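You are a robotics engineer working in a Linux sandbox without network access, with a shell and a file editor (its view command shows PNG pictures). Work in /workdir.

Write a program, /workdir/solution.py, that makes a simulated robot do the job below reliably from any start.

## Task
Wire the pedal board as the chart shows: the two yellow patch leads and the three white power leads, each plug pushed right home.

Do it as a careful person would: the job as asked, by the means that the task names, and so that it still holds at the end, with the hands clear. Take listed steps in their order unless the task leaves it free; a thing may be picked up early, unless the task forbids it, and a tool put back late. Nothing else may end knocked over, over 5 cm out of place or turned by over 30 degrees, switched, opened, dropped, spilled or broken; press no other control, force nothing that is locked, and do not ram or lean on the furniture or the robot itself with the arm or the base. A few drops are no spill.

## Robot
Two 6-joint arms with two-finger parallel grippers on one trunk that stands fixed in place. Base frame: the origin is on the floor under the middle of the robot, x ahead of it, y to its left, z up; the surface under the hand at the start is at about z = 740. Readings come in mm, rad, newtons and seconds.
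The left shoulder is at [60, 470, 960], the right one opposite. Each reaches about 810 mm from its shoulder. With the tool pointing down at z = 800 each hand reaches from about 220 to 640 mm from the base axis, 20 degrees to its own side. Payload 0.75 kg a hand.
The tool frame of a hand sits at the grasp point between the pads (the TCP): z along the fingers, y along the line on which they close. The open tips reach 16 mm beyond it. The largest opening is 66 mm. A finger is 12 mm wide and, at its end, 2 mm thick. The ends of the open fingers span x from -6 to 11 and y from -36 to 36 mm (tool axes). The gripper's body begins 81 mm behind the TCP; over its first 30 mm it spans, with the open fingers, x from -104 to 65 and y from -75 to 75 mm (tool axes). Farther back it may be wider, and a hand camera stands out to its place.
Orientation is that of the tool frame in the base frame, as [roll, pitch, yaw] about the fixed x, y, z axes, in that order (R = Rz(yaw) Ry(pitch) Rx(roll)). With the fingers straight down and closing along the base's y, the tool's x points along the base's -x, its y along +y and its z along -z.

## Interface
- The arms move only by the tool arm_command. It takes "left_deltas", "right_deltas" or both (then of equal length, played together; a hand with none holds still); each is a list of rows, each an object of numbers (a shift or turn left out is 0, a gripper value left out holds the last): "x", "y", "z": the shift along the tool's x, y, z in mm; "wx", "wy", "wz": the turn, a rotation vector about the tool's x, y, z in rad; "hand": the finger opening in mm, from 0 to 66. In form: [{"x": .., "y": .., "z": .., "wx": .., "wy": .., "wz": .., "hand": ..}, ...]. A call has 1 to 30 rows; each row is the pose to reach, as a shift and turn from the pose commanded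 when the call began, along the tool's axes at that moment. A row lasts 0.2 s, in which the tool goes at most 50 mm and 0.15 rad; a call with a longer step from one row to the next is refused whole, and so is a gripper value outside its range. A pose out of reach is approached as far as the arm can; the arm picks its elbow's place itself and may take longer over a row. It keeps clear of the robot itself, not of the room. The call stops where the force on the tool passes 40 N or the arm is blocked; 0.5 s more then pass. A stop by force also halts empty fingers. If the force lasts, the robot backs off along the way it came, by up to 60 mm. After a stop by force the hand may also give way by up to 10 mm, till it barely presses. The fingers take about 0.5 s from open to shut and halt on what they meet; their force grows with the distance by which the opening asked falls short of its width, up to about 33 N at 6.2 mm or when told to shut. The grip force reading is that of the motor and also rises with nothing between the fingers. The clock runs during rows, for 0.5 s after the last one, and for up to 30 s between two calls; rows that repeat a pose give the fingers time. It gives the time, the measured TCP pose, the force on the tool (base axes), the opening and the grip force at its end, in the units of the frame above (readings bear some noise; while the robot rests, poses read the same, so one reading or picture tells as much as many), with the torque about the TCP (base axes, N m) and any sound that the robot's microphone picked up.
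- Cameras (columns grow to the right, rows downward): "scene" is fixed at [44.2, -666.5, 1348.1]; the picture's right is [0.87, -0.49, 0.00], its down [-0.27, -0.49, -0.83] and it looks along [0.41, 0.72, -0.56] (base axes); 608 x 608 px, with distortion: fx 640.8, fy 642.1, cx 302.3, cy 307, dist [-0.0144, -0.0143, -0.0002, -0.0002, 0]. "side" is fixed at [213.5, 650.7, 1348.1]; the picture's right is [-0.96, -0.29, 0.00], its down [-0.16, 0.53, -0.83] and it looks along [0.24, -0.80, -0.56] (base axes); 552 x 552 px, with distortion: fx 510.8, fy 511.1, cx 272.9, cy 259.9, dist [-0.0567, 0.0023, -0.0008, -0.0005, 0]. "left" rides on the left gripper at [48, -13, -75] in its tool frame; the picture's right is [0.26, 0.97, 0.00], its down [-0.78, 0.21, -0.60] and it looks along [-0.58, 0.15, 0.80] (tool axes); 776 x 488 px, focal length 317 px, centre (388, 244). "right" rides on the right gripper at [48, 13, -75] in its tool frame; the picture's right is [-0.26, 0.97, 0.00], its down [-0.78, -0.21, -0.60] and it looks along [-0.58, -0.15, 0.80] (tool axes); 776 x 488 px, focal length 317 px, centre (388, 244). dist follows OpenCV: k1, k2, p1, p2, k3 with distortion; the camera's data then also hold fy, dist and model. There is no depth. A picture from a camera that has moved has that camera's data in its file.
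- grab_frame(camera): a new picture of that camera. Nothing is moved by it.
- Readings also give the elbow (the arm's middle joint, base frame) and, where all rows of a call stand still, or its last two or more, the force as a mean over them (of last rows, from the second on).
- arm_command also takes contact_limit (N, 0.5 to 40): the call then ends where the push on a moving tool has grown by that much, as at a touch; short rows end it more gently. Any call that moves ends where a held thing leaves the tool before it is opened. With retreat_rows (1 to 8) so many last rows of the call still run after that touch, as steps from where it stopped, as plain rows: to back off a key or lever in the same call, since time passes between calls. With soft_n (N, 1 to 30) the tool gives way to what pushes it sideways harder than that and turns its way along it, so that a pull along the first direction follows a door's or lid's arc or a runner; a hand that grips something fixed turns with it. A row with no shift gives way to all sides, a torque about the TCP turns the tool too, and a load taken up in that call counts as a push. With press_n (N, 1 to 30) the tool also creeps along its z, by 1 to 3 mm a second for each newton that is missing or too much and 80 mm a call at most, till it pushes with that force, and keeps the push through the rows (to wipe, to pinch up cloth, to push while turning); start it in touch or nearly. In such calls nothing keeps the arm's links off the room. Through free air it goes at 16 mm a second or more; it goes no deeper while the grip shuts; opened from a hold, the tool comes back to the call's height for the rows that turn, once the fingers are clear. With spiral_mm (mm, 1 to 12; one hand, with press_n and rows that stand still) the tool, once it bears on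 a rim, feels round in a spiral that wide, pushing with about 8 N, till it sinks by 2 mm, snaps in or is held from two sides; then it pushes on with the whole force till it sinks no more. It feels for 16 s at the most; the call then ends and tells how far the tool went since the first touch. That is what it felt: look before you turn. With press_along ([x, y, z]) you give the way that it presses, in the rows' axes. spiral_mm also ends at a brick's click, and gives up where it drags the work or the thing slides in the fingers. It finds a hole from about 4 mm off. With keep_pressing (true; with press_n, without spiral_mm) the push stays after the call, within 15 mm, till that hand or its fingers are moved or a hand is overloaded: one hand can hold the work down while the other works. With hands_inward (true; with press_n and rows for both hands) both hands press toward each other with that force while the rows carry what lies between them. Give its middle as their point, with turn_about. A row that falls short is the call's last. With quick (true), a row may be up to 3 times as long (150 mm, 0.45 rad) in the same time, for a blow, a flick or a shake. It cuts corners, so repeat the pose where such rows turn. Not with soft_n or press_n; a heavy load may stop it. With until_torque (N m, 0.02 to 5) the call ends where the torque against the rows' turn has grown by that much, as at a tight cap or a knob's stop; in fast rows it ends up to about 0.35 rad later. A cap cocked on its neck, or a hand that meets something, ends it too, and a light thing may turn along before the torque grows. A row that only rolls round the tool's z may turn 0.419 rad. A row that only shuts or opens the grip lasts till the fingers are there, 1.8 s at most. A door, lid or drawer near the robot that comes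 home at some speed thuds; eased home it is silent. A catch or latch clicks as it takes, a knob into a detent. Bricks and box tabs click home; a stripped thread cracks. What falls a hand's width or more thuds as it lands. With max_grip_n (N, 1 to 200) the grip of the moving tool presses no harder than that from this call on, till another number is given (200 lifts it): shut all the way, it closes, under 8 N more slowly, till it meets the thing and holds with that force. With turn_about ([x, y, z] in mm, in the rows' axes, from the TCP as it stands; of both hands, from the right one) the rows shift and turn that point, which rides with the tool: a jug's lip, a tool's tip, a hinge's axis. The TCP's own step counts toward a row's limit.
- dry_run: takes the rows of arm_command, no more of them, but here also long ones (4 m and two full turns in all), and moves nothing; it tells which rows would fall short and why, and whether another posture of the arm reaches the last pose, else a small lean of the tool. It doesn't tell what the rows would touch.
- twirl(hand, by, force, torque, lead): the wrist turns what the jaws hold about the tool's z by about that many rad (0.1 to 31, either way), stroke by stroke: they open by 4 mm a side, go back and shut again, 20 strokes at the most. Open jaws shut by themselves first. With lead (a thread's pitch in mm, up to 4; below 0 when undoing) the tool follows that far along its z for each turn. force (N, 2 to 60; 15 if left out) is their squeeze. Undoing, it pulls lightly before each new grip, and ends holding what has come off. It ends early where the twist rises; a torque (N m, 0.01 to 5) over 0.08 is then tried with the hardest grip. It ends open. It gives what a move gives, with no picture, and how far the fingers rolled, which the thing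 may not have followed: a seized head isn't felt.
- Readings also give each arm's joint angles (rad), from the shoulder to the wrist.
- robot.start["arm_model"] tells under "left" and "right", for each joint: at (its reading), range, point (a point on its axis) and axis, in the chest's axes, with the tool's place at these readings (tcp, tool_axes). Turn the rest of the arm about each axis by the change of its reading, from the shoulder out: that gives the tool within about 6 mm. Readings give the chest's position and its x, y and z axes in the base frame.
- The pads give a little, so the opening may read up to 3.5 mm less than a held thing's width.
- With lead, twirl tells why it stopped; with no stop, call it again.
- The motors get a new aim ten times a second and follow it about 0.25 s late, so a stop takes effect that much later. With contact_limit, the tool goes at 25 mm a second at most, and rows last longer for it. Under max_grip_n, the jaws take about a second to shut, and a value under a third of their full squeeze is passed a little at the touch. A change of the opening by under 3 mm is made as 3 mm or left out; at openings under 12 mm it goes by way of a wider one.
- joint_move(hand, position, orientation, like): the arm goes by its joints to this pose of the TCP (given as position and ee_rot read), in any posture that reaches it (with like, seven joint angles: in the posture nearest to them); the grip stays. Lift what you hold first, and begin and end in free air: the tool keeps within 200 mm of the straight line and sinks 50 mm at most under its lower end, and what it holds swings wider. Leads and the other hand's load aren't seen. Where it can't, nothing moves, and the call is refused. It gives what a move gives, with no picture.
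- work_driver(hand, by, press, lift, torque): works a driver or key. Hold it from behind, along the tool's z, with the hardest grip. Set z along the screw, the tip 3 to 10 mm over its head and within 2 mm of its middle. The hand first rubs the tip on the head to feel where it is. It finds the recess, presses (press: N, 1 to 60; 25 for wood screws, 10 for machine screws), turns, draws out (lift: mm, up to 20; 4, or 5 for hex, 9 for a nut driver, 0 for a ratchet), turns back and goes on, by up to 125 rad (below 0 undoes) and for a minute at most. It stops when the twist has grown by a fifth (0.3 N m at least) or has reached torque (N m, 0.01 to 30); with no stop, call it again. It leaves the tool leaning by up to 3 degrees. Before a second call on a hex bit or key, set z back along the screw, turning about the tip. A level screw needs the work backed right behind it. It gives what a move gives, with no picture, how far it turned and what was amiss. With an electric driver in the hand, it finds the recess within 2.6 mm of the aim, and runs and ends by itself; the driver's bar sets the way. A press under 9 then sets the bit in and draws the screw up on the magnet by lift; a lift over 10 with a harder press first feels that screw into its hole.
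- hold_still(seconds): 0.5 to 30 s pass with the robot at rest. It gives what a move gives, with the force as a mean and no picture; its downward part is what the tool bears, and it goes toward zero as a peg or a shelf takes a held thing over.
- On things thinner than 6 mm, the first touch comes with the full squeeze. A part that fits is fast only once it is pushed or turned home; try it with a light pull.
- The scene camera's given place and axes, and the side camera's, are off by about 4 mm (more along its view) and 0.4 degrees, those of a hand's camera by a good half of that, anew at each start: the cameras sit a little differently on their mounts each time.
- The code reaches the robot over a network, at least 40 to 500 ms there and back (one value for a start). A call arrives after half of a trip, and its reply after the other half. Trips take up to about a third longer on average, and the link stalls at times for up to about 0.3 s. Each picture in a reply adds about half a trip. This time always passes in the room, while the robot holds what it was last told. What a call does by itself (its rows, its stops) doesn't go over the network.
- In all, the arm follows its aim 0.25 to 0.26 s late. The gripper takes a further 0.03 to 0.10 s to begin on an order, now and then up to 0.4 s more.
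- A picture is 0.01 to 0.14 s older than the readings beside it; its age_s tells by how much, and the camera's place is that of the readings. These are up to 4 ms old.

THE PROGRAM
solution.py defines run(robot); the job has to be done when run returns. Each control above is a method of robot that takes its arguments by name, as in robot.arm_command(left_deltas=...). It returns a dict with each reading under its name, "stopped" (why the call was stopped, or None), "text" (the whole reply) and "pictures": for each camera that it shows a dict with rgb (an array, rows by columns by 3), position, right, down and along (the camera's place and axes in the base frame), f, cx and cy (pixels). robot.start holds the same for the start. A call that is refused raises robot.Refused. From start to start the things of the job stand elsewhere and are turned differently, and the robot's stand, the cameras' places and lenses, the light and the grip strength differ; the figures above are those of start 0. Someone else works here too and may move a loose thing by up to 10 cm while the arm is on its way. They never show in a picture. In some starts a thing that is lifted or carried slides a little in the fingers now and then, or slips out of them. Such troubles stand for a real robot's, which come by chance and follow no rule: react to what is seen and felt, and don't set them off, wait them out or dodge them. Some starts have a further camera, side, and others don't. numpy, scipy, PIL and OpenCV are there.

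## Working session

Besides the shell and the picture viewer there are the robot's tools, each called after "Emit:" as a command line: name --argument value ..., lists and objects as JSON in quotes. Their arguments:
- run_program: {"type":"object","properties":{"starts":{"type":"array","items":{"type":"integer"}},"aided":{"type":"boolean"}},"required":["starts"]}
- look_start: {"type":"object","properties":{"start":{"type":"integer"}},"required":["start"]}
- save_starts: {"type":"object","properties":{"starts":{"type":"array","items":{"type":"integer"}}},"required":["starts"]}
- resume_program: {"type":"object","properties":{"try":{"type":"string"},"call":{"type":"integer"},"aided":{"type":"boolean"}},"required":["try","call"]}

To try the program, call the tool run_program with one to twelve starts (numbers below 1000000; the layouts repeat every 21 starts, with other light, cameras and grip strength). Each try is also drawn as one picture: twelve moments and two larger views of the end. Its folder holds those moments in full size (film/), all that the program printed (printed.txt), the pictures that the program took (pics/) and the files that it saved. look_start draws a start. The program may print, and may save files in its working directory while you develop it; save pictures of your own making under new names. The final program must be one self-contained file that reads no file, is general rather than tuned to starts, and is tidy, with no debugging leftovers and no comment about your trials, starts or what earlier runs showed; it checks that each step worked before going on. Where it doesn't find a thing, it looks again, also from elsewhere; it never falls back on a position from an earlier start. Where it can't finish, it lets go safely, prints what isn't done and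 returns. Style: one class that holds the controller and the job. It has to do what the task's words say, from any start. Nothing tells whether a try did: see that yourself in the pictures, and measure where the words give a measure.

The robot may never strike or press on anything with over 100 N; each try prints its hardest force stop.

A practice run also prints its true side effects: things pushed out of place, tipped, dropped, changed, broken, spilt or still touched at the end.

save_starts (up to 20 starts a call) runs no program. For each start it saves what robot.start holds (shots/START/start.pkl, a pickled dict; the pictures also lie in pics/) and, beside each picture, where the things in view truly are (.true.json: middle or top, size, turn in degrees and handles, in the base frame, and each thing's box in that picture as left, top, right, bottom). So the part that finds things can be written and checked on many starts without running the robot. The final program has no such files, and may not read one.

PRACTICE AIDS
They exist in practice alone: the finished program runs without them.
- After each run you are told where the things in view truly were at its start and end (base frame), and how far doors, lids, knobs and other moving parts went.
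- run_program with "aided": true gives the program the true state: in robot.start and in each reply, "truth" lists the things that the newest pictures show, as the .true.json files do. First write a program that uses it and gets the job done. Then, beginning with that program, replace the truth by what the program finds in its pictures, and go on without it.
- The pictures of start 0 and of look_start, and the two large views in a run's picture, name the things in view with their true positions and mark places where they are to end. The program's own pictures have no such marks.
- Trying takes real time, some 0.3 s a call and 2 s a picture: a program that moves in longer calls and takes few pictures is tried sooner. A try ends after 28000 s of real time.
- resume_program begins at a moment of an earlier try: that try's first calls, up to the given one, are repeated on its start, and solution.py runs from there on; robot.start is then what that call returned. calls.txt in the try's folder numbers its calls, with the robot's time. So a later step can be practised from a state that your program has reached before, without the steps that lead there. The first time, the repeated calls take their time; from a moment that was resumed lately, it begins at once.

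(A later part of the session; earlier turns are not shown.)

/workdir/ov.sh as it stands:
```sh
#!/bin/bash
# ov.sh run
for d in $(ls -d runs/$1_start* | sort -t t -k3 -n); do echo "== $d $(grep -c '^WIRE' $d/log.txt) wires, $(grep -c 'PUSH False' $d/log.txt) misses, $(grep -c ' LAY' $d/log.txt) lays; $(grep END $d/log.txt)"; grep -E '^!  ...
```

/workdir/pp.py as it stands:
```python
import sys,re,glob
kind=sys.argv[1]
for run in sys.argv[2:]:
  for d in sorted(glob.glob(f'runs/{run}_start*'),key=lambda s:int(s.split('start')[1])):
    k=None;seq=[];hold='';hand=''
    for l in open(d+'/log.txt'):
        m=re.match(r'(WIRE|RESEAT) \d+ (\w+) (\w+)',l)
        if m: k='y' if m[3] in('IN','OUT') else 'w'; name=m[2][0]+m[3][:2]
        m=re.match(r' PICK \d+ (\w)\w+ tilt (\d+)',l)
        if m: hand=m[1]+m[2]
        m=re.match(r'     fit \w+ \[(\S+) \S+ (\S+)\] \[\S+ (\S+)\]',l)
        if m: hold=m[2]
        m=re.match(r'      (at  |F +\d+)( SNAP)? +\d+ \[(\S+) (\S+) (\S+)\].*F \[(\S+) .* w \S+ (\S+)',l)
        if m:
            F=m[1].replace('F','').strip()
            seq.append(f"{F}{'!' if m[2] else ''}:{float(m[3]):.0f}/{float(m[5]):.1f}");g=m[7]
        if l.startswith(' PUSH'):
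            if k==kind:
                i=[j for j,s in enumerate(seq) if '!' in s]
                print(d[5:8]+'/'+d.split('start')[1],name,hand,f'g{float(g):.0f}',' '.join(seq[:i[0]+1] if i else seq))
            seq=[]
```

Emit:
run_program --starts '[13,17,11,27,39,30,37,31,40,24,25,26]' --aided true

```text
start 13: the program ran to its end; ended at 677 s after 353 calls; force stops 0; side effects: none; picture: runs/023_start13/film.png
truly, at the start (base frame, mm): yellow patch lead middle [300.0, 238.0, 743.0]; yellow patch plug middle [413.0, 241.0, 747.0], turned 79.0 degrees; yellow patch plug middle [404.0, 194.0, 747.0], turned 79.0 degrees; yellow patch lead middle [353.0, 33.0, 743.0]; yellow patch plug middle [466.0, 19.0, 747.0], turned 70.0 degrees; yellow patch plug middle [449.0, -26.0, 747.0], turned 70.0 degrees; white power lead middle [341.0, 335.0, 742.0]; white power plug middle [442.0, 386.0, 745.0], turned 104.0 degrees; white power plug middle [454.0, 339.0, 745.0], turned 104.0 degrees; white power lead middle [350.0, 137.0, 742.0]; white power plug middle [462.0, 128.0, 745.0], turned 73.0 degrees; white power plug middle [448.0, 82.0, 745.0], turned 73.0 degrees; white power lead middle [338.0, -60.0, 742.0]; white power plug middle [450.0, -75.0, 745.0], turned 70.0 degrees; white power plug middle [434.0, -120.0, 745.0], turned 70.0 degrees; blue-tipped pole piece middle [416.0, 505.0, 754.0], turned -90.0 degrees
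truly, at the end (base frame, mm): yellow patch lead middle [433.0, 158.0, 770.0]; yellow patch plug middle [524.0, 258.0, 786.0], turned 95.0 degrees; yellow patch plug middle [540.0, 79.0, 786.0], turned 95.0 degrees; yellow patch lead middle [442.0, -37.0, 769.0]; yellow patch plug middle [548.0, -1.0, 786.0], turned 95.0 degrees; yellow patch plug middle [552.0, -51.0, 786.0], turned 95.0 degrees; white power lead middle [408.0, 240.0, 764.0]; white power plug middle [510.0, 297.0, 786.0], turned 95.0 degrees; white power plug middle [518.0, 208.0, 786.0], turned 95.0 degrees; white power lead middle [424.0, 70.0, 762.0]; white power plug middle [525.0, 128.0, 786.0], turned 95.0 degrees; white power plug middle [534.0, 38.0, 786.0], turned 95.0 degrees; white power lead middle [447.0, 30.0, 769.0]; white power plug middle [522.0, 167.0, 786.0], turned 96.0 degrees; white power plug middle [545.0, -91.0, 786.0], turned 94.0 degrees; brown flat box inner wall middle [363.0, -480.0, 741.0], turned to -0.0 degrees (shut 90.0, open 0.0)
truly, parts that move: brown flat box left front ear turns from 90 (shut) to 0 (open) degrees: -0 at the start, -0 to -0 on the way, -0 at the end; brown flat box inner wall turns from 90 (shut) to 0 (open) degrees: -0 at the start, -0 to -0 on the way, -0 at the end

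start 17: the program ran to its end; ended at 520 s after 334 calls; force stops 0; side effects: none; picture: runs/023_start17/film.png
truly, at the start (base frame, mm): yellow patch lead middle [286.0, 134.0, 743.0]; yellow patch plug middle [398.0, 121.0, 747.0], turned 71.0 degrees; yellow patch plug middle [383.0, 76.0, 747.0], turned 71.0 degrees; yellow patch lead middle [283.0, -79.0, 746.0]; yellow patch plug middle [392.0, -124.0, 747.0], turned 57.0 degrees; yellow patch plug middle [354.0, -162.0, 747.0], turned 57.0 degrees; white power lead middle [338.0, 262.0, 742.0]; white power plug middle [451.0, 266.0, 745.0], turned 80.0 degrees; white power plug middle [442.0, 219.0, 745.0], turned 80.0 degrees; white power lead middle [352.0, -83.0, 743.0]; white power plug middle [454.0, -46.0, 745.0], turned 92.0 degrees; white power plug middle [469.0, -94.0, 745.0], turned 96.0 degrees; white power lead middle [365.0, -150.0, 743.0]; white power plug middle [476.0, -171.0, 745.0], turned 67.0 degrees; white power plug middle [457.0, -215.0, 745.0], turned 67.0 degrees; red-tipped pole piece middle [330.0, 355.0, 754.0], turned -90.0 degrees
truly, at the end (base frame, mm): yellow patch lead middle [426.0, 56.0, 769.0]; yellow patch plug middle [530.0, 143.0, 786.0], turned 88.0 degrees; yellow patch plug middle [522.0, -36.0, 786.0], turned 87.0 degrees; yellow patch lead middle [432.0, -93.0, 769.0]; yellow patch plug middle [519.0, -116.0, 786.0], turned 87.0 degrees; yellow patch plug middle [516.0, -166.0, 786.0], turned 87.0 degrees; white power lead middle [413.0, 141.0, 765.0]; white power plug middle [522.0, 184.0, 786.0], turned 88.0 degrees; white power plug middle [518.0, 94.0, 786.0], turned 87.0 degrees; white power lead middle [417.0, -23.0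, 764.0]; white power plug middle [514.0, 14.0, 786.0], turned 88.0 degrees; white power plug middle [510.0, -76.0, 786.0], turned 87.0 degrees; white power lead middle [425.0, -76.0, 771.0]; white power plug middle [515.0, 53.0, 786.0], turned 91.0 degrees; white power plug middle [504.0, -205.0, 786.0], turned 87.0 degrees; blue-tipped pole piece middle [330.0, 385.0, 754.0], turned -90.0 degrees

start 11: the program ran to its end; ended at 731 s after 376 calls; force stops 0; side effects: none; picture: runs/023_start11/film.png
truly, at the start (base frame, mm): yellow patch lead middle [322.0, 215.0, 745.0]; yellow patch plug middle [428.0, 247.0, 747.0], turned 97.0 degrees; yellow patch plug middle [435.0, 212.0, 747.0], turned 98.0 degrees; yellow patch lead middle [260.0, -16.0, 744.0]; yellow patch plug middle [351.0, 52.0, 747.0], turned 115.0 degrees; yellow patch plug middle [370.0, 7.0, 747.0], turned 111.0 degrees; white power lead middle [348.0, 317.0, 742.0]; white power plug middle [458.0, 346.0, 745.0], turned 93.0 degrees; white power plug middle [460.0, 298.0, 745.0], turned 92.0 degrees; white power lead middle [290.0, 208.0, 743.0]; white power plug middle [396.0, 170.0, 746.0], turned 59.0 degrees; white power plug middle [370.0, 126.0, 745.0], turned 59.0 degrees; white power lead middle [293.0, -56.0, 742.0]; white power plug middle [406.0, -46.0, 745.0], turned 84.0 degrees; white power plug middle [400.0, -94.0, 745.0], turned 82.0 degrees; blue-tipped pole piece middle [366.0, 505.0, 754.0], turned -90.0 degrees
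truly, at the end (base frame, mm): yellow patch lead middle [424.0, 171.0, 770.0]; yellow patch plug middle [530.0, 261.0, 786.0], turned 87.0 degrees; yellow patch plug middle [520.0, 81.0, 786.0], turned 87.0 degrees; yellow patch lead middle [406.0, -16.0, 766.0]; yellow patch plug middle [516.0, 1.0, 786.0], turned 87.0 degrees; yellow patch plug middle [513.0, -49.0, 786.0], turned 87.0 degrees; white power lead middle [412.0, 260.0, 765.0]; white power plug middle [522.0, 301.0, 786.0], turned 87.0 degrees; white power plug middle [517.0, 211.0, 786.0], turned 87.0 degrees; white power lead middle [412.0, 102.0, 765.0]; white power plug middle [512.0, 131.0, 786.0], turned 87.0 degrees; white power plug middle [507.0, 42.0, 786.0], turned 86.0 degrees; white power lead middle [423.0, 42.0, 765.0]; white power plug middle [515.0, 171.0, 786.0], turned 88.0 degrees; white power plug middle [500.0, -88.0, 786.0], turned 87.0 degrees; brown flat box left front ear middle [360.0, -362.0, 741.0], turned to -0.0 degrees (shut 90.0, open 0.0)
truly, parts that move: brown flat box left front ear turns from 90 (shut) to 0 (open) degrees: -0 at the start, -0 to -0 on the way, -0 at the end

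start 27: the program ran to its end; ended at 687 s after 347 calls; force stops 0; side effects: none; picture: runs/023_start27/film.png
truly, at the start (base frame, mm): yellow patch lead middle [268.0, 53.0, 743.0]; yellow patch plug middle [379.0, 73.0, 747.0], turned 88.0 degrees; yellow patch plug middle [378.0, 25.0, 747.0], turned 88.0 degrees; yellow patch lead middle [320.0, -217.0, 744.0]; yellow patch plug middle [400.0, -137.0, 747.0], turned 123.0 degrees; yellow patch plug middle [424.0, -176.0, 747.0], turned 124.0 degrees; white power lead middle [380.0, 122.0, 742.0]; white power plug middle [481.0, 85.0, 745.0], turned 68.0 degrees; white power plug middle [463.0, 41.0, 745.0], turned 68.0 degrees; white power lead middle [338.0, -24.0, 742.0]; white power plug middle [451.0, -36.0, 745.0], turned 72.0 degrees; white power plug middle [436.0, -82.0, 745.0], turned 72.0 degrees; white power lead middle [302.0, -252.0, 743.0]; white power plug middle [413.0, -242.0, 746.0], turned 84.0 degrees; white power plug middle [411.0, -279.0, 745.0], turned 87.0 degrees; red-tipped pole piece middle [330.0, 355.0, 754.0], turned -90.0 degrees
truly, at the end (base frame, mm): yellow patch lead middle [424.0, 12.0, 771.0]; yellow patch plug middle [527.0, 101.0, 786.0], turned 89.0 degrees; yellow patch plug middle [523.0, -79.0, 786.0], turned 88.0 degrees; yellow patch lead middle [413.0, -180.0, 765.0]; yellow patch plug middle [521.0, -159.0, 786.0], turned 89.0 degrees; yellow patch plug middle [520.0, -209.0, 786.0], turned 89.0 degrees; white power lead middle [413.0, 116.0, 764.0]; white power plug middle [518.0, 141.0, 786.0], turned 89.0 degrees; white power plug middle [516.0, 51.0, 786.0], turned 89.0 degrees; white power lead middle [406.0, -75.0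, 764.0]; white power plug middle [514.0, -29.0, 786.0], turned 89.0 degrees; white power plug middle [512.0, -119.0, 786.0], turned 89.0 degrees; white power lead middle [425.0, -117.0, 773.0]; white power plug middle [515.0, 11.0, 786.0], turned 89.0 degrees; white power plug middle [509.0, -249.0, 786.0], turned 88.0 degrees; blue-tipped pole piece middle [330.0, 385.0, 754.0], turned -90.0 degrees
truly, parts that move: brown flat box left front ear turns from 90 (shut) to 0 (open) degrees: -0 at the start, -0 to -0 on the way, -0 at the end

start 39: the program ran to its end; ended at 742 s after 345 calls; force stops 0; side effects: none; picture: runs/023_start39/film.png
truly, at the start (base frame, mm): yellow patch lead middle [345.0, 250.0, 743.0]; yellow patch plug middle [461.0, 251.0, 747.0], turned 66.0 degrees; yellow patch plug middle [442.0, 208.0, 747.0], turned 66.0 degrees; yellow patch lead middle [282.0, 87.0, 744.0]; yellow patch plug middle [392.0, 113.0, 747.0], turned 91.0 degrees; yellow patch plug middle [393.0, 65.0, 747.0], turned 91.0 degrees; white power lead middle [270.0, 289.0, 742.0]; white power plug middle [383.0, 281.0, 745.0], turned 74.0 degrees; white power plug middle [369.0, 235.0, 745.0], turned 74.0 degrees; white power lead middle [354.0, 112.0, 742.0]; white power plug middle [465.0, 134.0, 745.0], turned 89.0 degrees; white power plug middle [465.0, 86.0, 745.0], turned 89.0 degrees; white power lead middle [366.0, -19.0, 742.0]; white power plug middle [478.0, -36.0, 745.0], turned 69.0 degrees; white power plug middle [460.0, -81.0, 745.0], turned 69.0 degrees; blue-tipped pole piece middle [416.0, 505.0, 754.0], turned -90.0 degrees
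truly, at the end (base frame, mm): yellow patch lead middle [446.0, 184.0, 770.0]; yellow patch plug middle [529.0, 298.0, 786.0], turned 98.0 degrees; yellow patch plug middle [554.0, 120.0, 786.0], turned 98.0 degrees; yellow patch lead middle [461.0, -1.0, 768.0]; yellow patch plug middle [565.0, 41.0, 786.0], turned 98.0 degrees; yellow patch plug middle [572.0, -9.0, 786.0], turned 98.0 degrees; white power lead middle [414.0, 273.0, 765.0]; white power plug middle [514.0, 336.0, 786.0], turned 98.0 degrees; white power plug middle [526.0, 247.0, 786.0], turned 98.0 degrees; white power lead middle [439.0, 106.0, 761.0]; white power plug middle [537.0, 168.0, 786.0], turned 98.0 degrees; white power plug middle [549.0, 79.0, 786.0], turned 98.0 degrees; white power lead middle [463.0, 66.0, 768.0]; white power plug middle [531.0, 207.0, 786.0], turned 99.0 degrees; white power plug middle [567.0, -50.0, 786.0], turned 97.0 degrees; brown flat box inner wall middle [363.0, -480.0, 741.0], turned to -0.0 degrees (shut 90.0, open 0.0)
truly, parts that move: brown flat box inner wall turns from 90 (shut) to 0 (open) degrees: -0 at the start, -0 to -0 on the way, -0 at the end

start 30: the program ran to its end; ended at 591 s after 355 calls; force stops 0; side effects: none; picture: runs/023_start30/film.png
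truly, at the start (base frame, mm): yellow patch lead middle [305.0, 224.0, 743.0]; yellow patch plug middle [418.0, 236.0, 747.0], turned 84.0 degrees; yellow patch plug middle [413.0, 188.0, 747.0], turned 84.0 degrees; yellow patch lead middle [273.0, -50.0, 744.0]; yellow patch plug middle [370.0, 9.0, 747.0], turned 112.0 degrees; yellow patch plug middle [385.0, -35.0, 747.0], turned 108.0 degrees; white power lead middle [331.0, 334.0, 742.0]; white power plug middle [435.0, 380.0, 745.0], turned 101.0 degrees; white power plug middle [444.0, 333.0, 745.0], turned 101.0 degrees; white power lead middle [328.0, 115.0, 742.0]; white power plug middle [439.0, 132.0, 745.0], turned 86.0 degrees; white power plug middle [436.0, 84.0, 745.0], turned 86.0 degrees; white power lead middle [285.0, -123.0, 742.0]; white power plug middle [394.0, -107.0, 745.0], turned 89.0 degrees; white power plug middle [396.0, -154.0, 745.0], turned 85.0 degrees; pedal board middle [555.0, 162.0, 782.0], turned -92.0 degrees
truly, at the end (base frame, mm): yellow patch lead middle [399.0, 234.0, 768.0]; yellow patch plug middle [503.0, 319.0, 786.0], turned 88.0 degrees; yellow patch plug middle [495.0, 140.0, 786.0], turned 88.0 degrees; yellow patch lead middle [383.0, 39.0, 767.0]; yellow patch plug middle [492.0, 60.0, 786.0], turned 88.0 degrees; yellow patch plug middle [490.0, 10.0, 786.0], turned 88.0 degrees; white power lead middle [385.0, 321.0, 764.0]; white power plug middle [494.0, 360.0, 786.0], turned 88.0 degrees; white power plug middle [490.0, 270.0, 786.0], turned 88.0 degrees; white power lead middle [379.0, 143.0, 763.0]; white power plug middle [487.0, 190.0, 786.0], turned 88.0 degrees; white power plug middle [484.0, 100.0, 786.0], turned 88.0 degrees; white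 power lead middle [397.0, 104.0, 770.0]; white power plug middle [489.0, 230.0, 786.0], turned 88.0 degrees; white power plug middle [479.0, -30.0, 786.0], turned 88.0 degrees; brown flat box left front ear middle [360.0, -362.0, 741.0], turned to -0.0 degrees (shut 90.0, open 0.0)
truly, parts that move: brown flat box left front ear turns from 90 (shut) to 0 (open) degrees: -0 at the start, -0 to -0 on the way, -0 at the end

start 37: the program ran to its end; ended at 558 s after 325 calls; force stops 0; side effects: none; picture: runs/023_start37/film.png
truly, at the start (base frame, mm): yellow patch lead middle [310.0, 237.0, 743.0]; yellow patch plug middle [423.0, 244.0, 747.0], turned 82.0 degrees; yellow patch plug middle [416.0, 197.0, 747.0], turned 82.0 degrees; yellow patch lead middle [326.0, 61.0, 743.0]; yellow patch plug middle [438.0, 62.0, 747.0], turned 80.0 degrees; yellow patch plug middle [430.0, 15.0, 747.0], turned 76.0 degrees; white power lead middle [365.0, 414.0, 742.0]; white power plug middle [478.0, 414.0, 745.0], turned 78.0 degrees; white power plug middle [468.0, 367.0, 745.0], turned 78.0 degrees; white power lead middle [367.0, 126.0, 742.0]; white power plug middle [478.0, 146.0, 745.0], turned 88.0 degrees; white power plug middle [476.0, 98.0, 745.0], turned 88.0 degrees; white power lead middle [308.0, -14.0, 742.0]; white power plug middle [418.0, -41.0, 745.0], turned 65.0 degrees; white power plug middle [397.0, -84.0, 745.0], turned 62.0 degrees; white rewound pickup middle [540.0, -263.0, 749.0], turned -6.0 degrees
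truly, at the end (base frame, mm): yellow patch lead middle [434.0, 233.0, 768.0]; yellow patch plug middle [539.0, 318.0, 786.0], turned 87.0 degrees; yellow patch plug middle [529.0, 138.0, 786.0], turned 86.0 degrees; yellow patch lead middle [415.0, 41.0, 765.0]; yellow patch plug middle [524.0, 58.0, 786.0], turned 87.0 degrees; yellow patch plug middle [522.0, 8.0, 786.0], turned 87.0 degrees; white power lead middle [421.0, 316.0, 764.0]; white power plug middle [531.0, 358.0, 786.0], turned 87.0 degrees; white power plug middle [526.0, 268.0, 786.0], turned 87.0 degrees; white power lead middle [413.0, 155.0, 763.0]; white power plug middle [521.0, 188.0, 786.0], turned 87.0 degrees; white power plug middle [516.0, 99.0, 786.0], turned 87.0 degrees; white power lead middle [429.0, 103.0, 774.0]; white power plug middle [523.0, 228.0, 786.0], turned 88.0 degrees; white power plug middle [509.0, -31.0, 786.0], turned 87.0 degrees; brown flat box left front ear middle [410.0, -362.0, 741.0], turned to -0.0 degrees (shut 90.0, open 0.0)
truly, parts that move: brown flat box left front ear turns from 90 (shut) to 0 (open) degrees: -0 at the start, -0 to -0 on the way, -0 at the end; brown flat box inner wall turns from 90 (shut) to 0 (open) degrees: -0 at the start, -0 to -0 on the way, -0 at the end

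start 31: the program ran to its end; ended at 589 s after 375 calls; force stops 0; side effects: none; picture: runs/023_start31/film.png
truly, at the start (base frame, mm): yellow patch lead middle [267.0, 162.0, 743.0]; yellow patch plug middle [351.0, 239.0, 747.0], turned 120.0 degrees; yellow patch plug middle [375.0, 198.0, 747.0], turned 120.0 degrees; yellow patch lead middle [305.0, -41.0, 743.0]; yellow patch plug middle [407.0, 7.0, 747.0], turned 105.0 degrees; yellow patch plug middle [419.0, -39.0, 747.0], turned 101.0 degrees; white power lead middle [320.0, 294.0, 742.0]; white power plug middle [428.0, 329.0, 745.0], turned 96.0 degrees; white power plug middle [432.0, 281.0, 745.0], turned 96.0 degrees; white power lead middle [283.0, 44.0, 742.0]; white power plug middle [367.0, 120.0, 745.0], turned 120.0 degrees; white power plug middle [391.0, 78.0, 745.0], turned 120.0 degrees; white power lead middle [307.0, -113.0, 742.0]; white power plug middle [416.0, -88.0, 745.0], turned 96.0 degrees; white power plug middle [419.0, -136.0, 745.0], turned 89.0 degrees; pedal board middle [560.0, 115.0, 782.0], turned -92.0 degrees
truly, at the end (base frame, mm): yellow patch lead middle [422.0, 206.0, 786.0]; yellow patch plug middle [508.0, 273.0, 786.0], turned 87.0 degrees; yellow patch plug middle [501.0, 93.0, 786.0], turned 87.0 degrees; yellow patch lead middle [387.0, -9.0, 769.0]; yellow patch plug middle [497.0, 13.0, 786.0], turned 87.0 degrees; yellow patch plug middle [495.0, -37.0, 786.0], turned 87.0 degrees; white power lead middle [392.0, 269.0, 763.0]; white power plug middle [500.0, 313.0, 786.0], turned 88.0 degrees; white power plug middle [496.0, 223.0, 786.0], turned 87.0 degrees; white power lead middle [384.0, 100.0, 761.0];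 white power plug middle [493.0, 143.0, 786.0], turned 87.0 degrees; white power plug middle [489.0, 54.0, 786.0], turned 87.0 degrees; white power lead middle [402.0, 58.0, 771.0]; white power plug middle [495.0, 183.0, 786.0], turned 88.0 degrees; white power plug middle [483.0, -76.0, 787.0], turned 87.0 degrees; brown flat box left front ear middle [360.0, -362.0, 741.0], turned to -0.0 degrees (shut 90.0, open 0.0)
truly, parts that move: brown flat box left front ear turns from 90 (shut) to 0 (open) degrees: -0 at the start, -0 to -0 on the way, -0 at the end

start 40: the program ran to its end; ended at 778 s after 466 calls; force stops 0; side effects: none; picture: runs/023_start40/film.png
truly, at the start (base frame, mm): yellow patch lead middle [309.0, 155.0, 743.0]; yellow patch plug middle [422.0, 146.0, 747.0], turned 73.0 degrees; yellow patch plug middle [407.0, 100.0, 747.0], turned 73.0 degrees; yellow patch lead middle [353.0, -100.0, 743.0]; yellow patch plug middle [455.0, -49.0, 747.0], turned 104.0 degrees; yellow patch plug middle [466.0, -96.0, 747.0], turned 104.0 degrees; white power lead middle [323.0, 252.0, 742.0]; white power plug middle [435.0, 270.0, 745.0], turned 87.0 degrees; white power plug middle [432.0, 222.0, 745.0], turned 87.0 degrees; white power lead middle [371.0, 51.0, 742.0]; white power plug middle [483.0, 62.0, 745.0], turned 84.0 degrees; white power plug middle [478.0, 15.0, 745.0], turned 84.0 degrees; white power lead middle [330.0, -188.0, 742.0]; white power plug middle [436.0, -147.0, 745.0], turned 99.0 degrees; white power plug middle [443.0, -195.0, 745.0], turned 99.0 degrees; pedal board middle [580.0, 63.0, 782.0], turned -90.0 degrees
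truly, at the end (base frame, mm): yellow patch lead middle [419.0, 157.0, 779.0]; yellow patch plug middle [511.0, 229.0, 786.0], turned 89.0 degrees; yellow patch plug middle [509.0, 49.0, 786.0], turned 89.0 degrees; yellow patch lead middle [401.0, -55.0, 765.0]; yellow patch plug middle [509.0, -31.0, 786.0], turned 89.0 degrees; yellow patch plug middle [508.0, -81.0, 786.0], turned 90.0 degrees; white power lead middle [396.0, 215.0, 772.0]; white power plug middle [501.0, 269.0, 786.0], turned 90.0 degrees; white power plug middle [500.0, 179.0, 786.0], turned 90.0 degrees; white power lead middle [392.0, 55.0, 764.0]; white power plug middle [500.0, 99.0, 786.0], turned 89.0 degrees; white power plug middle [499.0, 9.0, 786.0], turned 89.0 degrees; white power lead middle [412.0, 10.0, 774.0]; white power plug middle [500.0, 139.0, 786.0], turned 90.0 degrees; white power plug middle [498.0, -121.0, 786.0], turned 89.0 degrees; red-tipped pole piece middle [380.0, 405.0, 754.0], turned -90.0 degrees
truly, parts that move: brown flat box left front ear turns from 90 (shut) to 0 (open) degrees: -0 at the start, -0 to -0 on the way, -0 at the end

start 24: the program ran to its end; ended at 576 s after 318 calls; force stops 0; side effects: none; picture: runs/023_start24/film.png
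truly, at the start (base frame, mm): yellow patch lead middle [317.0, 66.0, 743.0]; yellow patch plug middle [413.0, 125.0, 747.0], turned 109.0 degrees; yellow patch plug middle [429.0, 80.0, 747.0], turned 109.0 degrees; yellow patch lead middle [273.0, -86.0, 745.0]; yellow patch plug middle [382.0, -119.0, 747.0], turned 64.0 degrees; yellow patch plug middle [359.0, -159.0, 747.0], turned 60.0 degrees; white power lead middle [322.0, 153.0, 742.0]; white power plug middle [414.0, 219.0, 745.0], turned 113.0 degrees; white power plug middle [433.0, 175.0, 745.0], turned 113.0 degrees; white power lead middle [270.0, -38.0, 742.0]; white power plug middle [380.0, -11.0, 745.0], turned 91.0 degrees; white power plug middle [381.0, -59.0, 745.0], turned 91.0 degrees; white power lead middle [263.0, -279.0, 742.0]; white power plug middle [360.0, -222.0, 745.0], turned 108.0 degrees; white power plug middle [376.0, -267.0, 745.0], turned 108.0 degrees; pedal board middle [555.0, -32.0, 782.0], turned -91.0 degrees
truly, at the end (base frame, mm): yellow patch lead middle [397.0, 35.0, 768.0]; yellow patch plug middle [499.0, 124.0, 786.0], turned 89.0 degrees; yellow patch plug middle [496.0, -56.0, 786.0], turned 89.0 degrees; yellow patch lead middle [386.0, -159.0, 767.0]; yellow patch plug middle [495.0, -136.0, 786.0], turned 89.0 degrees; yellow patch plug middle [494.0, -186.0, 786.0], turned 89.0 degrees; white power lead middle [381.0, 118.0, 765.0]; white power plug middle [489.0, 164.0, 786.0], turned 89.0 degrees; white power plug middle [488.0, 74.0, 786.0], turned 89.0 degrees; white power lead middle [379.0, -53.0, 762.0]; white power plug middle [486.0, -6.0, 786.0], turned 89.0 degrees; white power plug middle [485.0, -96.0, 786.0], turned 89.0 degrees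; white power lead middle [398.0, -95.0, 771.0]; white power plug middle [487.0, 34.0, 786.0], turned 91.0 degrees; white power plug middle [483.0, -226.0, 786.0], turned 89.0 degrees; blue-tipped pole piece middle [330.0, 415.0, 754.0], turned -90.0 degrees
truly, parts that move: brown flat box left front ear turns from 90 (shut) to 0 (open) degrees: -0 at the start, -0 to -0 on the way, -0 at the end

start 25: the program ran to its end; ended at 535 s after 331 calls; force stops 0; side effects: none; picture: runs/023_start25/film.png
truly, at the start (base frame, mm): yellow patch lead middle [261.0, 246.0, 743.0]; yellow patch plug middle [371.0, 269.0, 747.0], turned 89.0 degrees; yellow patch plug middle [371.0, 221.0, 747.0], turned 89.0 degrees; yellow patch lead middle [266.0, -27.0, 743.0]; yellow patch plug middle [349.0, 50.0, 747.0], turned 121.0 degrees; yellow patch plug middle [373.0, 9.0, 747.0], turned 121.0 degrees; white power lead middle [287.0, 416.0, 742.0]; white power plug middle [393.0, 376.0, 745.0], turned 57.0 degrees; white power plug middle [367.0, 336.0, 745.0], turned 57.0 degrees; white power lead middle [285.0, 169.0, 742.0]; white power plug middle [398.0, 182.0, 745.0], turned 84.0 degrees; white power plug middle [393.0, 134.0, 745.0], turned 84.0 degrees; white power lead middle [325.0, -109.0, 742.0]; white power plug middle [425.0, -55.0, 745.0], turned 106.0 degrees; white power plug middle [438.0, -102.0, 745.0], turned 106.0 degrees; pedal board middle [561.0, 140.0, 782.0], turned -96.0 degrees
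truly, at the end (base frame, mm): yellow patch lead middle [409.0, 220.0, 768.0]; yellow patch plug middle [518.0, 300.0, 786.0], turned 84.0 degrees; yellow patch plug middle [500.0, 121.0, 786.0], turned 84.0 degrees; yellow patch lead middle [380.0, 26.0, 769.0]; yellow patch plug middle [491.0, 42.0, 786.0], turned 84.0 degrees; yellow patch plug middle [486.0, -8.0, 786.0], turned 84.0 degrees; white power lead middle [400.0, 305.0, 765.0]; white power plug middle [512.0, 341.0, 786.0], turned 84.0 degrees; white power plug middle [503.0, 252.0, 786.0], turned 84.0 degrees; white power lead middle [384.0, 134.0, 762.0]; white power plug middle [495.0, 172.0, 786.0], turned 84.0 degrees; white power plug middle [485.0, 83.0, 786.0], turned 84.0 degrees; white power lead middle [399.0, 92.0, 770.0]; white power plug middle [499.0, 212.0, 786.0], turned 85.0 degrees; white power plug middle [472.0, -47.0, 786.0], turned 84.0 degrees; brown flat box left front ear middle [360.0, -362.0, 741.0], turned to -0.0 degrees (shut 90.0, open 0.0)
truly, parts that move: brown flat box left front ear turns from 90 (shut) to 0 (open) degrees: -0 at the start, -0 to -0 on the way, -0 at the end

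start 26: the program ran to its end; ended at 529 s after 319 calls; force stops 0; side effects: none; picture: runs/023_start26/film.png
truly, at the start (base frame, mm): yellow patch lead middle [301.0, 197.0, 743.0]; yellow patch plug middle [414.0, 191.0, 747.0], turned 75.0 degrees; yellow patch plug middle [402.0, 145.0, 747.0], turned 75.0 degrees; yellow patch lead middle [308.0, -9.0, 744.0]; yellow patch plug middle [421.0, -5.0, 747.0], turned 82.0 degrees; yellow patch plug middle [412.0, -52.0, 747.0], turned 79.0 degrees; white power lead middle [307.0, 331.0, 742.0]; white power plug middle [418.0, 308.0, 745.0], turned 66.0 degrees; white power plug middle [398.0, 264.0, 745.0], turned 66.0 degrees; white power lead middle [332.0, 56.0, 742.0]; white power plug middle [441.0, 85.0, 745.0], turned 93.0 degrees; white power plug middle [444.0, 37.0, 745.0], turned 93.0 degrees; white power lead middle [284.0, -168.0, 742.0]; white power plug middle [385.0, -119.0, 745.0], turned 104.0 degrees; white power plug middle [397.0, -165.0, 745.0], turned 104.0 degrees; blue-tipped pole piece middle [366.0, 455.0, 754.0], turned -90.0 degrees
truly, at the end (base frame, mm): yellow patch lead middle [417.0, 149.0, 768.0]; yellow patch plug middle [511.0, 246.0, 786.0], turned 94.0 degrees; yellow patch plug middle [522.0, 67.0, 786.0], turned 93.0 degrees; yellow patch lead middle [421.0, -43.0, 765.0]; yellow patch plug middle [527.0, -13.0, 786.0], turned 94.0 degrees; yellow patch plug middle [530.0, -63.0, 786.0], turned 94.0 degrees; white power lead middle [394.0, 232.0, 765.0]; white power plug middle [498.0, 286.0, 786.0], turned 94.0 degrees; white power plug middle [504.0, 196.0, 786.0], turned 93.0 degrees; white power lead middle [405.0, 61.0,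 763.0]; white power plug middle [509.0, 116.0, 786.0], turned 94.0 degrees; white power plug middle [514.0, 26.0, 786.0], turned 94.0 degrees; white power lead middle [427.0, 21.0, 775.0]; white power plug middle [506.0, 156.0, 786.0], turned 94.0 degrees; white power plug middle [523.0, -103.0, 786.0], turned 93.0 degrees; red-tipped pole piece middle [330.0, 455.0, 754.0], turned -90.0 degrees
truly, parts that move: brown flat box left front ear turns from 90 (shut) to 0 (open) degrees: -0 at the start, -0 to -0 on the way, -0 at the end
```

```bash
cd /workdir && ./ov.sh 023 10; python3 pp.py y 023 | awk '{n=0; for(i=5;i<=NF;i++){split($i,a,/[:\/]/); if(a[2]<16 && a[1]>=16) n=1}; if(n || $0 !~ /!/) print}' | cut -c1-200
```

```text
== runs/023_start11 12 wires, 0 misses, 2 lays; END real 1274 calls 376
INSPECT 375 y155:0.1 y-25:-0.1 y-105:-0.1 y-155:-0.2 w195:-0.0 w105:-0.1 w25:-0.1 w-65:0.3 w65:0.1 w-195:0.1
== runs/023_start13 11 wires, 0 misses, 0 lays; END real 1234 calls 353
! SETBACK 163 ['wire', 'wire', 'pick', 'pick', 'check_grip']
Setback: the fingers do not hold the plug alone
INSPECT 352 y155:-0.1 y-25:0.1 y-105:0.1 y-155:0.0 w195:-0.0 w105:-0.1 w65:0.0 w-195:-0.1 w25:0.3 w-65:0.2
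== runs/023_start17 11 wires, 0 misses, 1 lays; END real 1128 calls 334
INSPECT 333 y155:-0.1 y-25:-0.0 y-105:0.1 y-155:0.2 w195:-0.1 w105:-0.2 w25:0.1 w-65:0.0 w65:1.0 w-195:0.0
== runs/023_start24 11 wires, 0 misses, 1 lays; END real 1069 calls 318
INSPECT 317 y-105:-0.1 y-155:-0.0 y155:0.2 y-25:0.2 w25:0.1 w-65:0.0 w65:-0.2 w-195:-0.1 w195:-0.1 w105:0.0
== runs/023_start25 11 wires, 0 misses, 1 lays; END real 1024 calls 331
INSPECT 330 y-105:0.0 y-155:0.1 y155:0.3 y-25:-0.2 w25:-0.2 w-65:0.2 w65:-0.2 w-195:-0.0 w195:-0.0 w105:0.0
== runs/023_start26 11 wires, 0 misses, 1 lays; END real 1037 calls 319
INSPECT 318 y155:0.1 y-25:0.0 y-105:0.3 y-155:0.0 w25:0.0 w-65:-0.1 w195:-0.0 w105:-0.0 w65:-0.1 w-195:-0.1
== runs/023_start27 12 wires, 0 misses, 2 lays; END real 1245 calls 347
! SETBACK 76 ['advance', 'wire', 'wire', 'see_hold']
Setback: the plug sits badly in the fingers
INSPECT 346 y-105:-0.1 y-155:-0.0 y155:0.2 y-25:-0.1 w65:-0.1 w-195:-0.1 w25:0.0 w-65:-0.0 w195:-0.0 w105:-0.1
== runs/023_start30 12 wires, 0 misses, 2 lays; END real 1127 calls 355
INSPECT 354 y-105:-0.0 y-155:-0.0 y155:0.3 y-25:-0.2 w25:0.0 w-65:0.0 w65:-0.0 w-195:-0.1 w195:0.0 w105:0.0
== runs/023_start31 13 wires, 0 misses, 3 lays; END real 1164 calls 375
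! SETBACK 268 ['advance', 'wire', 'wire', 'see_hold']
Setback: the plug sits badly in the fingers
INSPECT 374 y155:0.7 y-25:0.0 y-105:0.0 y-155:0.1 w65:-0.1 w-195:-0.3 w195:0.3 w105:-0.1 w25:0.2 w-65:0.1
== runs/023_start37 11 wires, 0 misses, 1 lays; END real 1087 calls 325
INSPECT 324 y-105:-0.1 y-155:0.0 y155:0.1 y-25:0.1 w25:0.2 w-65:0.1 w195:0.1 w105:0.1 w65:-0.2 w-195:-0.0
== runs/023_start39 11 wires, 0 misses, 1 lays; END real 1301 calls 345
INSPECT 344 y-105:-0.0 y-155:0.2 y155:0.2 y-25:-0.3 w195:-0.0 w105:0.0 w25:0.0 w-65:0.2 w65:0.3 w-195:-0.0
== runs/023_start40 16 wires, 0 misses, 5 lays; END real 1424 calls 466
! SETBACK 256 ['advance', 'wire', 'wire', 'see_hold']
Setback: the plug sits badly in the fingers
RESEAT 265 FUZZ OUT 7.6866766528105
 FAST 285 True
! SETBACK 291 ['advance', 'wire', 'wire', 'pick', 'pick']
Setback: the plug is not where it was
! SETBACK 307 ['advance', 'wire', 'wire', 'see_hold']
Setback: the plug sits badly in the fingers
! SETBACK 310 ['put_down', 'lay', 'lay', 'go', 'go']
Setback: the arm did not get there
INSPECT 465 y-105:-0.0 y-155:0.0 y155:0.2 y-25:0.7 w25:0.2 w-65:0.0 w195:-0.0 w105:-0.1 w65:0.0 w-195:0.0
023/11 CIN l40 g33 at:1/-0.5 4:3/-0.4 7:6/0.8 10:9/0.6 10:13/0.8 10:17/0.6 10:18/0.5 13:19/0.3 16:19/0.2 19:19/0.3 22:20/0.2 25:21/-0.1 25:21/-0.1 28:26/-0.1 28!:32/0.4
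023/11 FOU l40 g33 at:1/-0.0 4:2/0.7 7:3/0.7 10:7/0.3 10:11/0.3 10:15/0.4 10:18/0.2 10:19/0.2 13:20/-0.0 16:21/-0.1 19:22/0.1 22:25/-0.1 22:29/0.1 22!:31/0.0
023/11 COU l30 g33 at:1/-0.6 4:2/-0.3 7:4/0.6 10:10/0.8 10:16/0.7 10:19/0.5 10:19/0.4 13:20/0.0 16:20/-0.1 19:21/-0.2 22:28/-0.0 22!:31/0.0
023/11 DIN r40 g32 at:-0/-0.9 4:3/-0.5 7:5/0.3 10:10/1.6 10:15/1.0 10:18/0.6 10:18/0.6 13:20/0.2 16:20/0.4 19:23/0.3 19:26/0.2 19!:31/0.2
023/13 DIN r40 g30 at:-0/0.3 4:2/0.4 7:4/0.4 10:10/2.1 10:13/1.8 10:17/0.7 10:19/0.3 13:20/0.0 16:21/-0.2 19:23/0.1 19:25/-0.0 22:28/-0.3 22!:32/-0.2
023/13 COU r30 g30 at:0/-1.0 4:4/0.0 7:8/0.4 10:13/0.4 10:18/0.4 10:20/0.1 13:21/0.1 16:24/-0.0 16:29/-0.1 16!:32/-0.1
023/13 CIN l40 g30 at:0/-0.5 4:3/-0.3 7:6/0.3 10:10/0.3 10:15/0.1 10:18/-0.1 10:19/0.2 13:19/-0.2 16:20/-0.1 19:21/-0.4 22:25/-0.1 22!:31/-0.2
023/13 FOU l40 g30 at:1/0.0 4:3/-0.0 7:7/0.3 10:11/0.4 10:16/0.5 10:18/0.5 10:18/0.4 13:18/0.3 16:20/0.1 19:20/-0.1 22:21/-0.1 25:24/-0.1 25:29/0.1 25!:32/0.2
023/17 COU r40 g24 at:2/-0.7 4:5/-0.2 7:9/0.5 10:15/0.1 10:18/0.2 10:19/0.2 13:19/0.3 16:20/0.1 19:21/-0.1 22:23/-0.1 25:26/-0.1 25:29/-0.2 0:30/0.1
023/17 DIN r40 g23 at:1/1.7 4:3/0.8 7:6/0.2 10:9/1.7 10:14/1.1 10:17/0.9 10:18/0.5 13:20/-0.1 16:20/-0.0 19:24/0.1 19:27/0.2 19!:30/0.3
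023/17 CIN l40 g24 at:-1/0.2 4:3/0.4 7:3/0.0 10:10/2.1 10:13/1.3 10:17/0.4 10:17/0.2 13:18/0.1 16:19/-0.4 19:20/-0.5 22:22/-0.5 25:26/-0.2 25!:31/-0.3
023/17 FOU l40 g24 at:1/0.4 4:3/0.7 7:5/0.3 10:9/1.1 10:14/0.7 10:18/0.6 10:18/0.3 13:20/-0.2 16:21/0.1 19:23/-0.1 19:26/-0.2 19!:31/-0.3
023/24 DIN r40 g27 at:0/-0.2 4:3/0.2 7:4/0.2 10:8/0.4 10:12/0.6 10:16/0.5 10:18/0.1 10:19/0.1 13:20/-0.2 16:21/-0.2 19:23/0.0 19:26/0.2 19:28/-0.2 22!:31/-0.2
023/24 COU r20 g27 at:1/0.5 4:4/0.8 7:7/0.6 10:12/1.5 10:17/0.8 10:19/0.4 10:19/0.2 13:19/0.0 16:21/-0.4 19:22/-0.5 22:28/-0.1 22!:32/-0.4
023/24 CIN r40 g27 at:0/-1.0 4:4/-0.1 7:7/-0.0 10:13/-0.1 10:18/0.1 10:20/0.1 13:24/-0.3 13!:30/-0.3
023/24 FOU l40 g27 at:1/-0.6 4:4/-0.2 7:6/0.1 10:11/-0.1 10:17/0.2 10:19/-0.2 10:20/-0.2 13:20/-0.3 16:24/-0.1 16:28/-0.4 16!:31/-0.1
023/25 DIN r30 g32 at:1/0.1 4:3/-0.1 7:7/0.2 10:12/0.2 10:17/0.1 10:19/0.1 10:19/0.1 13:19/-0.1 16:20/-0.2 19:21/-0.4 22!:29/-0.1
023/25 COU l40 g33 at:1/-0.1 4:3/0.9 7:4/0.6 10:11/2.5 10:14/1.1 10:17/0.7 10:19/0.7 10:19/0.6 13:20/0.2 16:20/0.1 19:21/0.1 22:24/0.1 22:28/0.0 22!:32/0.3
023/25 CIN l40 g33 at:1/-0.3 4:2/0.3 7:3/0.4 10:5/0.6 10:9/0.9 10:12/0.9 10:16/0.9 10:18/0.8 10:19/0.8 13:20/0.6 16:20/0.4 19:21/0.4 22:25/0.2 22:29/0.6 22!:31/0.4
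023/25 FOU l30 g33 at:-0/-0.6 4:2/0.9 7:3/0.7 10:7/0.3 10:11/0.5 10:13/0.5 10:16/0.3 10:19/-0.1 10:20/-0.2 13:20/-0.2 16:22/-0.4 19:24/-0.1 19:28/0.0 19!:32/-0.3
023/26 COU r40 g33 at:0/-1.3 4:4/0.3 7:9/0.4 10:14/0.3 10:18/0.2 10:20/0.3 13:20/0.1 16:24/0.2 16:26/0.2 16!:30/0.2
023/26 DIN r40 g32 at:0/-0.3 4:3/0.3 7:6/0.1 10:12/0.4 10:17/0.5 10:19/0.3 10:20/0.2 13:21/0.2 16:25/0.4 16:28/0.4 16!:31/0.3
023/26 CIN l40 g33 at:1/-0.8 4:5/0.4 7:11/0.4 10:18/-0.0 10:19/-0.0 13:20/-0.2 16:21/-0.1 19:24/-0.2 19:30/-0.3 19!:32/-0.4
023/26 FOU l40 g33 at:2/0.6 4:3/0.9 7:4/0.6 10:7/0.9 10:10/1.7 10:13/1.2 10:16/0.8 10:18/0.6 13:19/0.5 16:20/0.1 19:21/0.3 22:21/-0.2 25:25/0.2 25:27/0.0 25:30/0.1 0:31/-0.2
023/27 DIN r20 g33 at:-0/-0.7 4:3/0.6 7:6/0.6 10:11/1.7 10:16/1.0 10:18/0.7 10:18/0.6 13:19/0.2 16:21/0.0 19:25/0.4 19!:30/0.6
023/27 COU r20 g33 at:-0/-0.5 4:2/-0.2 7:3/0.3 10:9/1.3 10:12/1.1 10:16/0.9 10:19/0.3 10:20/0.1 13:20/0.1 16:21/-0.2 19:25/-0.0 19!:31/0.2
023/27 CIN r40 g33 at:-1/-0.9 4:2/-0.8 7:3/-0.1 10:8/0.5 10:13/0.3 10:17/0.2 10:19/0.2 10:19/0.2 13:20/0.0 16:21/0.0 19:25/0.1 19:28/0.4 19!:31/-0.0
023/27 FOU l30 g33 at:-0/0.1 4:3/0.3 7:4/0.2 10:11/1.2 10:14/0.7 10:18/0.4 10:19/0.1 13:20/-0.0 16:22/-0.2 16:24/-0.1 16:28/-0.1 16!:31/-0.3
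023/30 COU l40 g28 at:0/0.6 4:4/1.0 7:6/0.5 10:11/1.5 10:14/1.1 10:17/0.6 10:19/0.4 10:19/0.3 13:20/0.1 16:20/0.1 19:21/0.1 22:21/-0.2 25:22/-0.2 25:26/-0.2 25!:32/-0.2
023/30 DIN l30 g28 at:2/-0.1 4:4/0.3 7:9/0.2 10:16/0.2 10:20/0.3 10:20/0.0 13:21/-0.3 16:21/-0.3 19:24/-0.1 19:28/-0.1 19!:31/-0.1
023/30 FOU l40 g28 at:1/0.3 4:3/0.6 7:4/-0.0 10:8/0.1 10:13/0.2 10:16/0.2 10:18/0.0 10:19/0.0 13:20/-0.1 16:20/-0.1 19:22/0.1 22:24/0.0 25:27/-0.2 25!:30/-0.2
023/30 CIN l20 g28 at:0/0.4 4:3/0.7 7:6/1.1 10:10/2.2 10:14/1.2 10:18/0.5 10:19/0.6 13:20/0.2 16:24/0.2 16!:30/0.4
023/31 DIN r40 g33 at:1/-0.1 4:4/-0.3 7:6/-0.0 10:13/-0.1 10:18/0.0 10:20/-0.3 13:21/-0.4 16:26/-0.2 16!:31/-0.2
023/31 COU l40 g33 at:0/0.8 4:2/0.6 7:2/0.4 10:6/1.0 10:11/1.6 10:12/1.3 13:13/1.0 16:13/1.0 0:13/1.5
023/31 COU l40 g33 at:12/-0.4 13:19/-0.0 13:20/-0.1 16:21/0.0 19:23/-0.2 19:26/-0.1 19:28/-0.1 19!:31/-0.0
023/31 CIN l40 g33 at:0/-0.8 4:3/-0.0 7:3/0.1 10:6/0.1 10:10/0.5 10:13/0.2 10:17/0.3 10:19/0.1 13:20/-0.1 16:21/0.0 19:21/-0.4 22:22/-0.3 25:26/-0.4 25:30/-0.1 0:30/-0.0
023/31 FOU l40 g33 at:0/0.2 4:2/1.1 7:2/0.8 10:3/0.3 13:9/3.1 13:13/1.6 13:16/1.0 13:18/0.6 13:18/0.5 16:19/0.2 19:21/0.3 22:21/0.1 25:24/-0.1 25:26/-0.1 25:28/-0.0 25!:32/-0.1
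023/37 CIN l40 g33 at:-1/-0.7 4:3/0.4 7:3/0.3 10:7/0.8 10:12/1.2 10:15/0.6 10:18/0.4 10:19/0.1 13:20/-0.5 16:22/-0.5 19:26/-0.5 19!:31/-0.4
023/37 FOU l30 g33 at:-0/-0.1 4:3/1.2 7:3/0.7 10:8/0.6 10:12/0.6 10:14/0.3 13:18/-0.0 13:20/-0.2 16:21/-0.7 19:24/-0.6 19:29/-0.5 19!:32/-0.6
023/37 COU l40 g33 at:1/-0.7 4:2/-0.8 7:4/0.2 10:8/0.3 10:12/0.4 10:16/0.1 10:19/-0.2 10:19/-0.1 13:20/-0.3 16:21/-0.4 19:25/-0.6 19:28/-0.6 19:30/-0.7 19!:32/-0.6
023/37 DIN l30 g33 at:0/-0.1 4:4/-0.7 7:7/-0.4 10:12/-0.6 10:18/-0.4 10:19/-0.9 13:21/-1.1 16:26/-1.2 16!:30/-1.1
023/39 DIN r40 g33 at:-1/-0.5 4:3/0.5 7:3/0.3 10:6/0.1 10:10/0.2 10:13/-0.0 10:16/0.1 10:20/-0.0 10:20/-0.1 13:21/-0.3 16:23/-0.0 16:26/-0.0 16:28/-0.0 16!:31/-0.0
023/39 COU l30 g33 at:1/0.3 4:3/0.6 7:6/0.6 10:11/1.9 10:12/2.0 13:12/1.8 16:13/1.5 0:12/-0.1
023/39 COU l30 g33 at:12/0.1 13:15/0.7 13:19/0.5 13:20/0.2 16:20/0.2 19:22/0.0 22:27/0.5 22!:32/0.5
023/39 CIN l20 g33 at:0/-0.4 4:3/0.4 7:8/0.7 10:13/1.0 10:18/1.0 10:19/0.6 13:19/0.1 16:20/0.0 19:21/0.2 22:26/0.3 22!:32/0.4
023/39 FOU l40 g33 at:0/-0.6 4:2/0.3 7:3/-0.2 10:6/0.3 10:11/0.6 10:14/0.3 10:18/0.3 10:19/0.3 13:20/0.3 16:22/0.4 16:25/0.3 16:27/0.4 19:28/0.0 22!:31/0.4
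023/40 COU r40 g30 at:1/0.4 4:4/0.5 7:6/0.1 10:11/0.1 10:14/0.1 10:19/-0.0 10:19/-0.1 13:19/-0.2 16:20/-0.2 19:21/-0.5 22:22/-0.5 25:26/-0.5 25!:32/-0.7
023/40 DIN r40 g31 at:1/-0.3 4:3/0.2 7:6/0.1 10:12/0.4 10:16/0.3 10:19/0.1 10:19/-0.1 13:19/-0.0 16:21/-0.2 19:22/-0.3 22:24/-0.2 22:25/-0.4 25!:32/-0.0
023/40 CIN l40 g32 at:1/0.8 4:3/0.7 7:4/0.3 10:10/0.4 10:15/0.4 10:18/0.2 10:19/0.3 13:20/0.0 16:20/-0.0 19:21/-0.1 22:26/0.1 22:29/-0.1 22!:31/-0.2
023/40 FOU l30 g30 at:-0/-0.6 4:3/1.0 7:7/0.9 10:12/1.1 10:15/0.9 10:18/0.6 10:18/0.4 13:19/0.2 16:20/0.2 19:21/0.1 22:25/0.2 22:29/-0.0 22!:32/-0.2
023/40 FOU l40 g31 at:23/-0.1 13:28/-0.2 13:32/-0.1 13:32/-0.4 16:32/-0.6 19:33/-0.6 22:38/0.7 0:38/0.7
023/40 FOU l40 g32 at:31/0.2 13:32/-0.1 16:33/-0.2 19:34/-0.2 0:34/0.1
023/40 FOU l40 g31 at:25/0.1 13:27/-0.2 13:30/-0.0 13:32/-0.3 16:32/-0.5 19:32/-0.7 22:35/-0.2 0:35/-0.2
023/40 FOU l40 g31 at:31/0.2 13:31/-0.4 16:31/-0.6 19:32/-0.6 22:36/-0.0 0:36/-0.4
```

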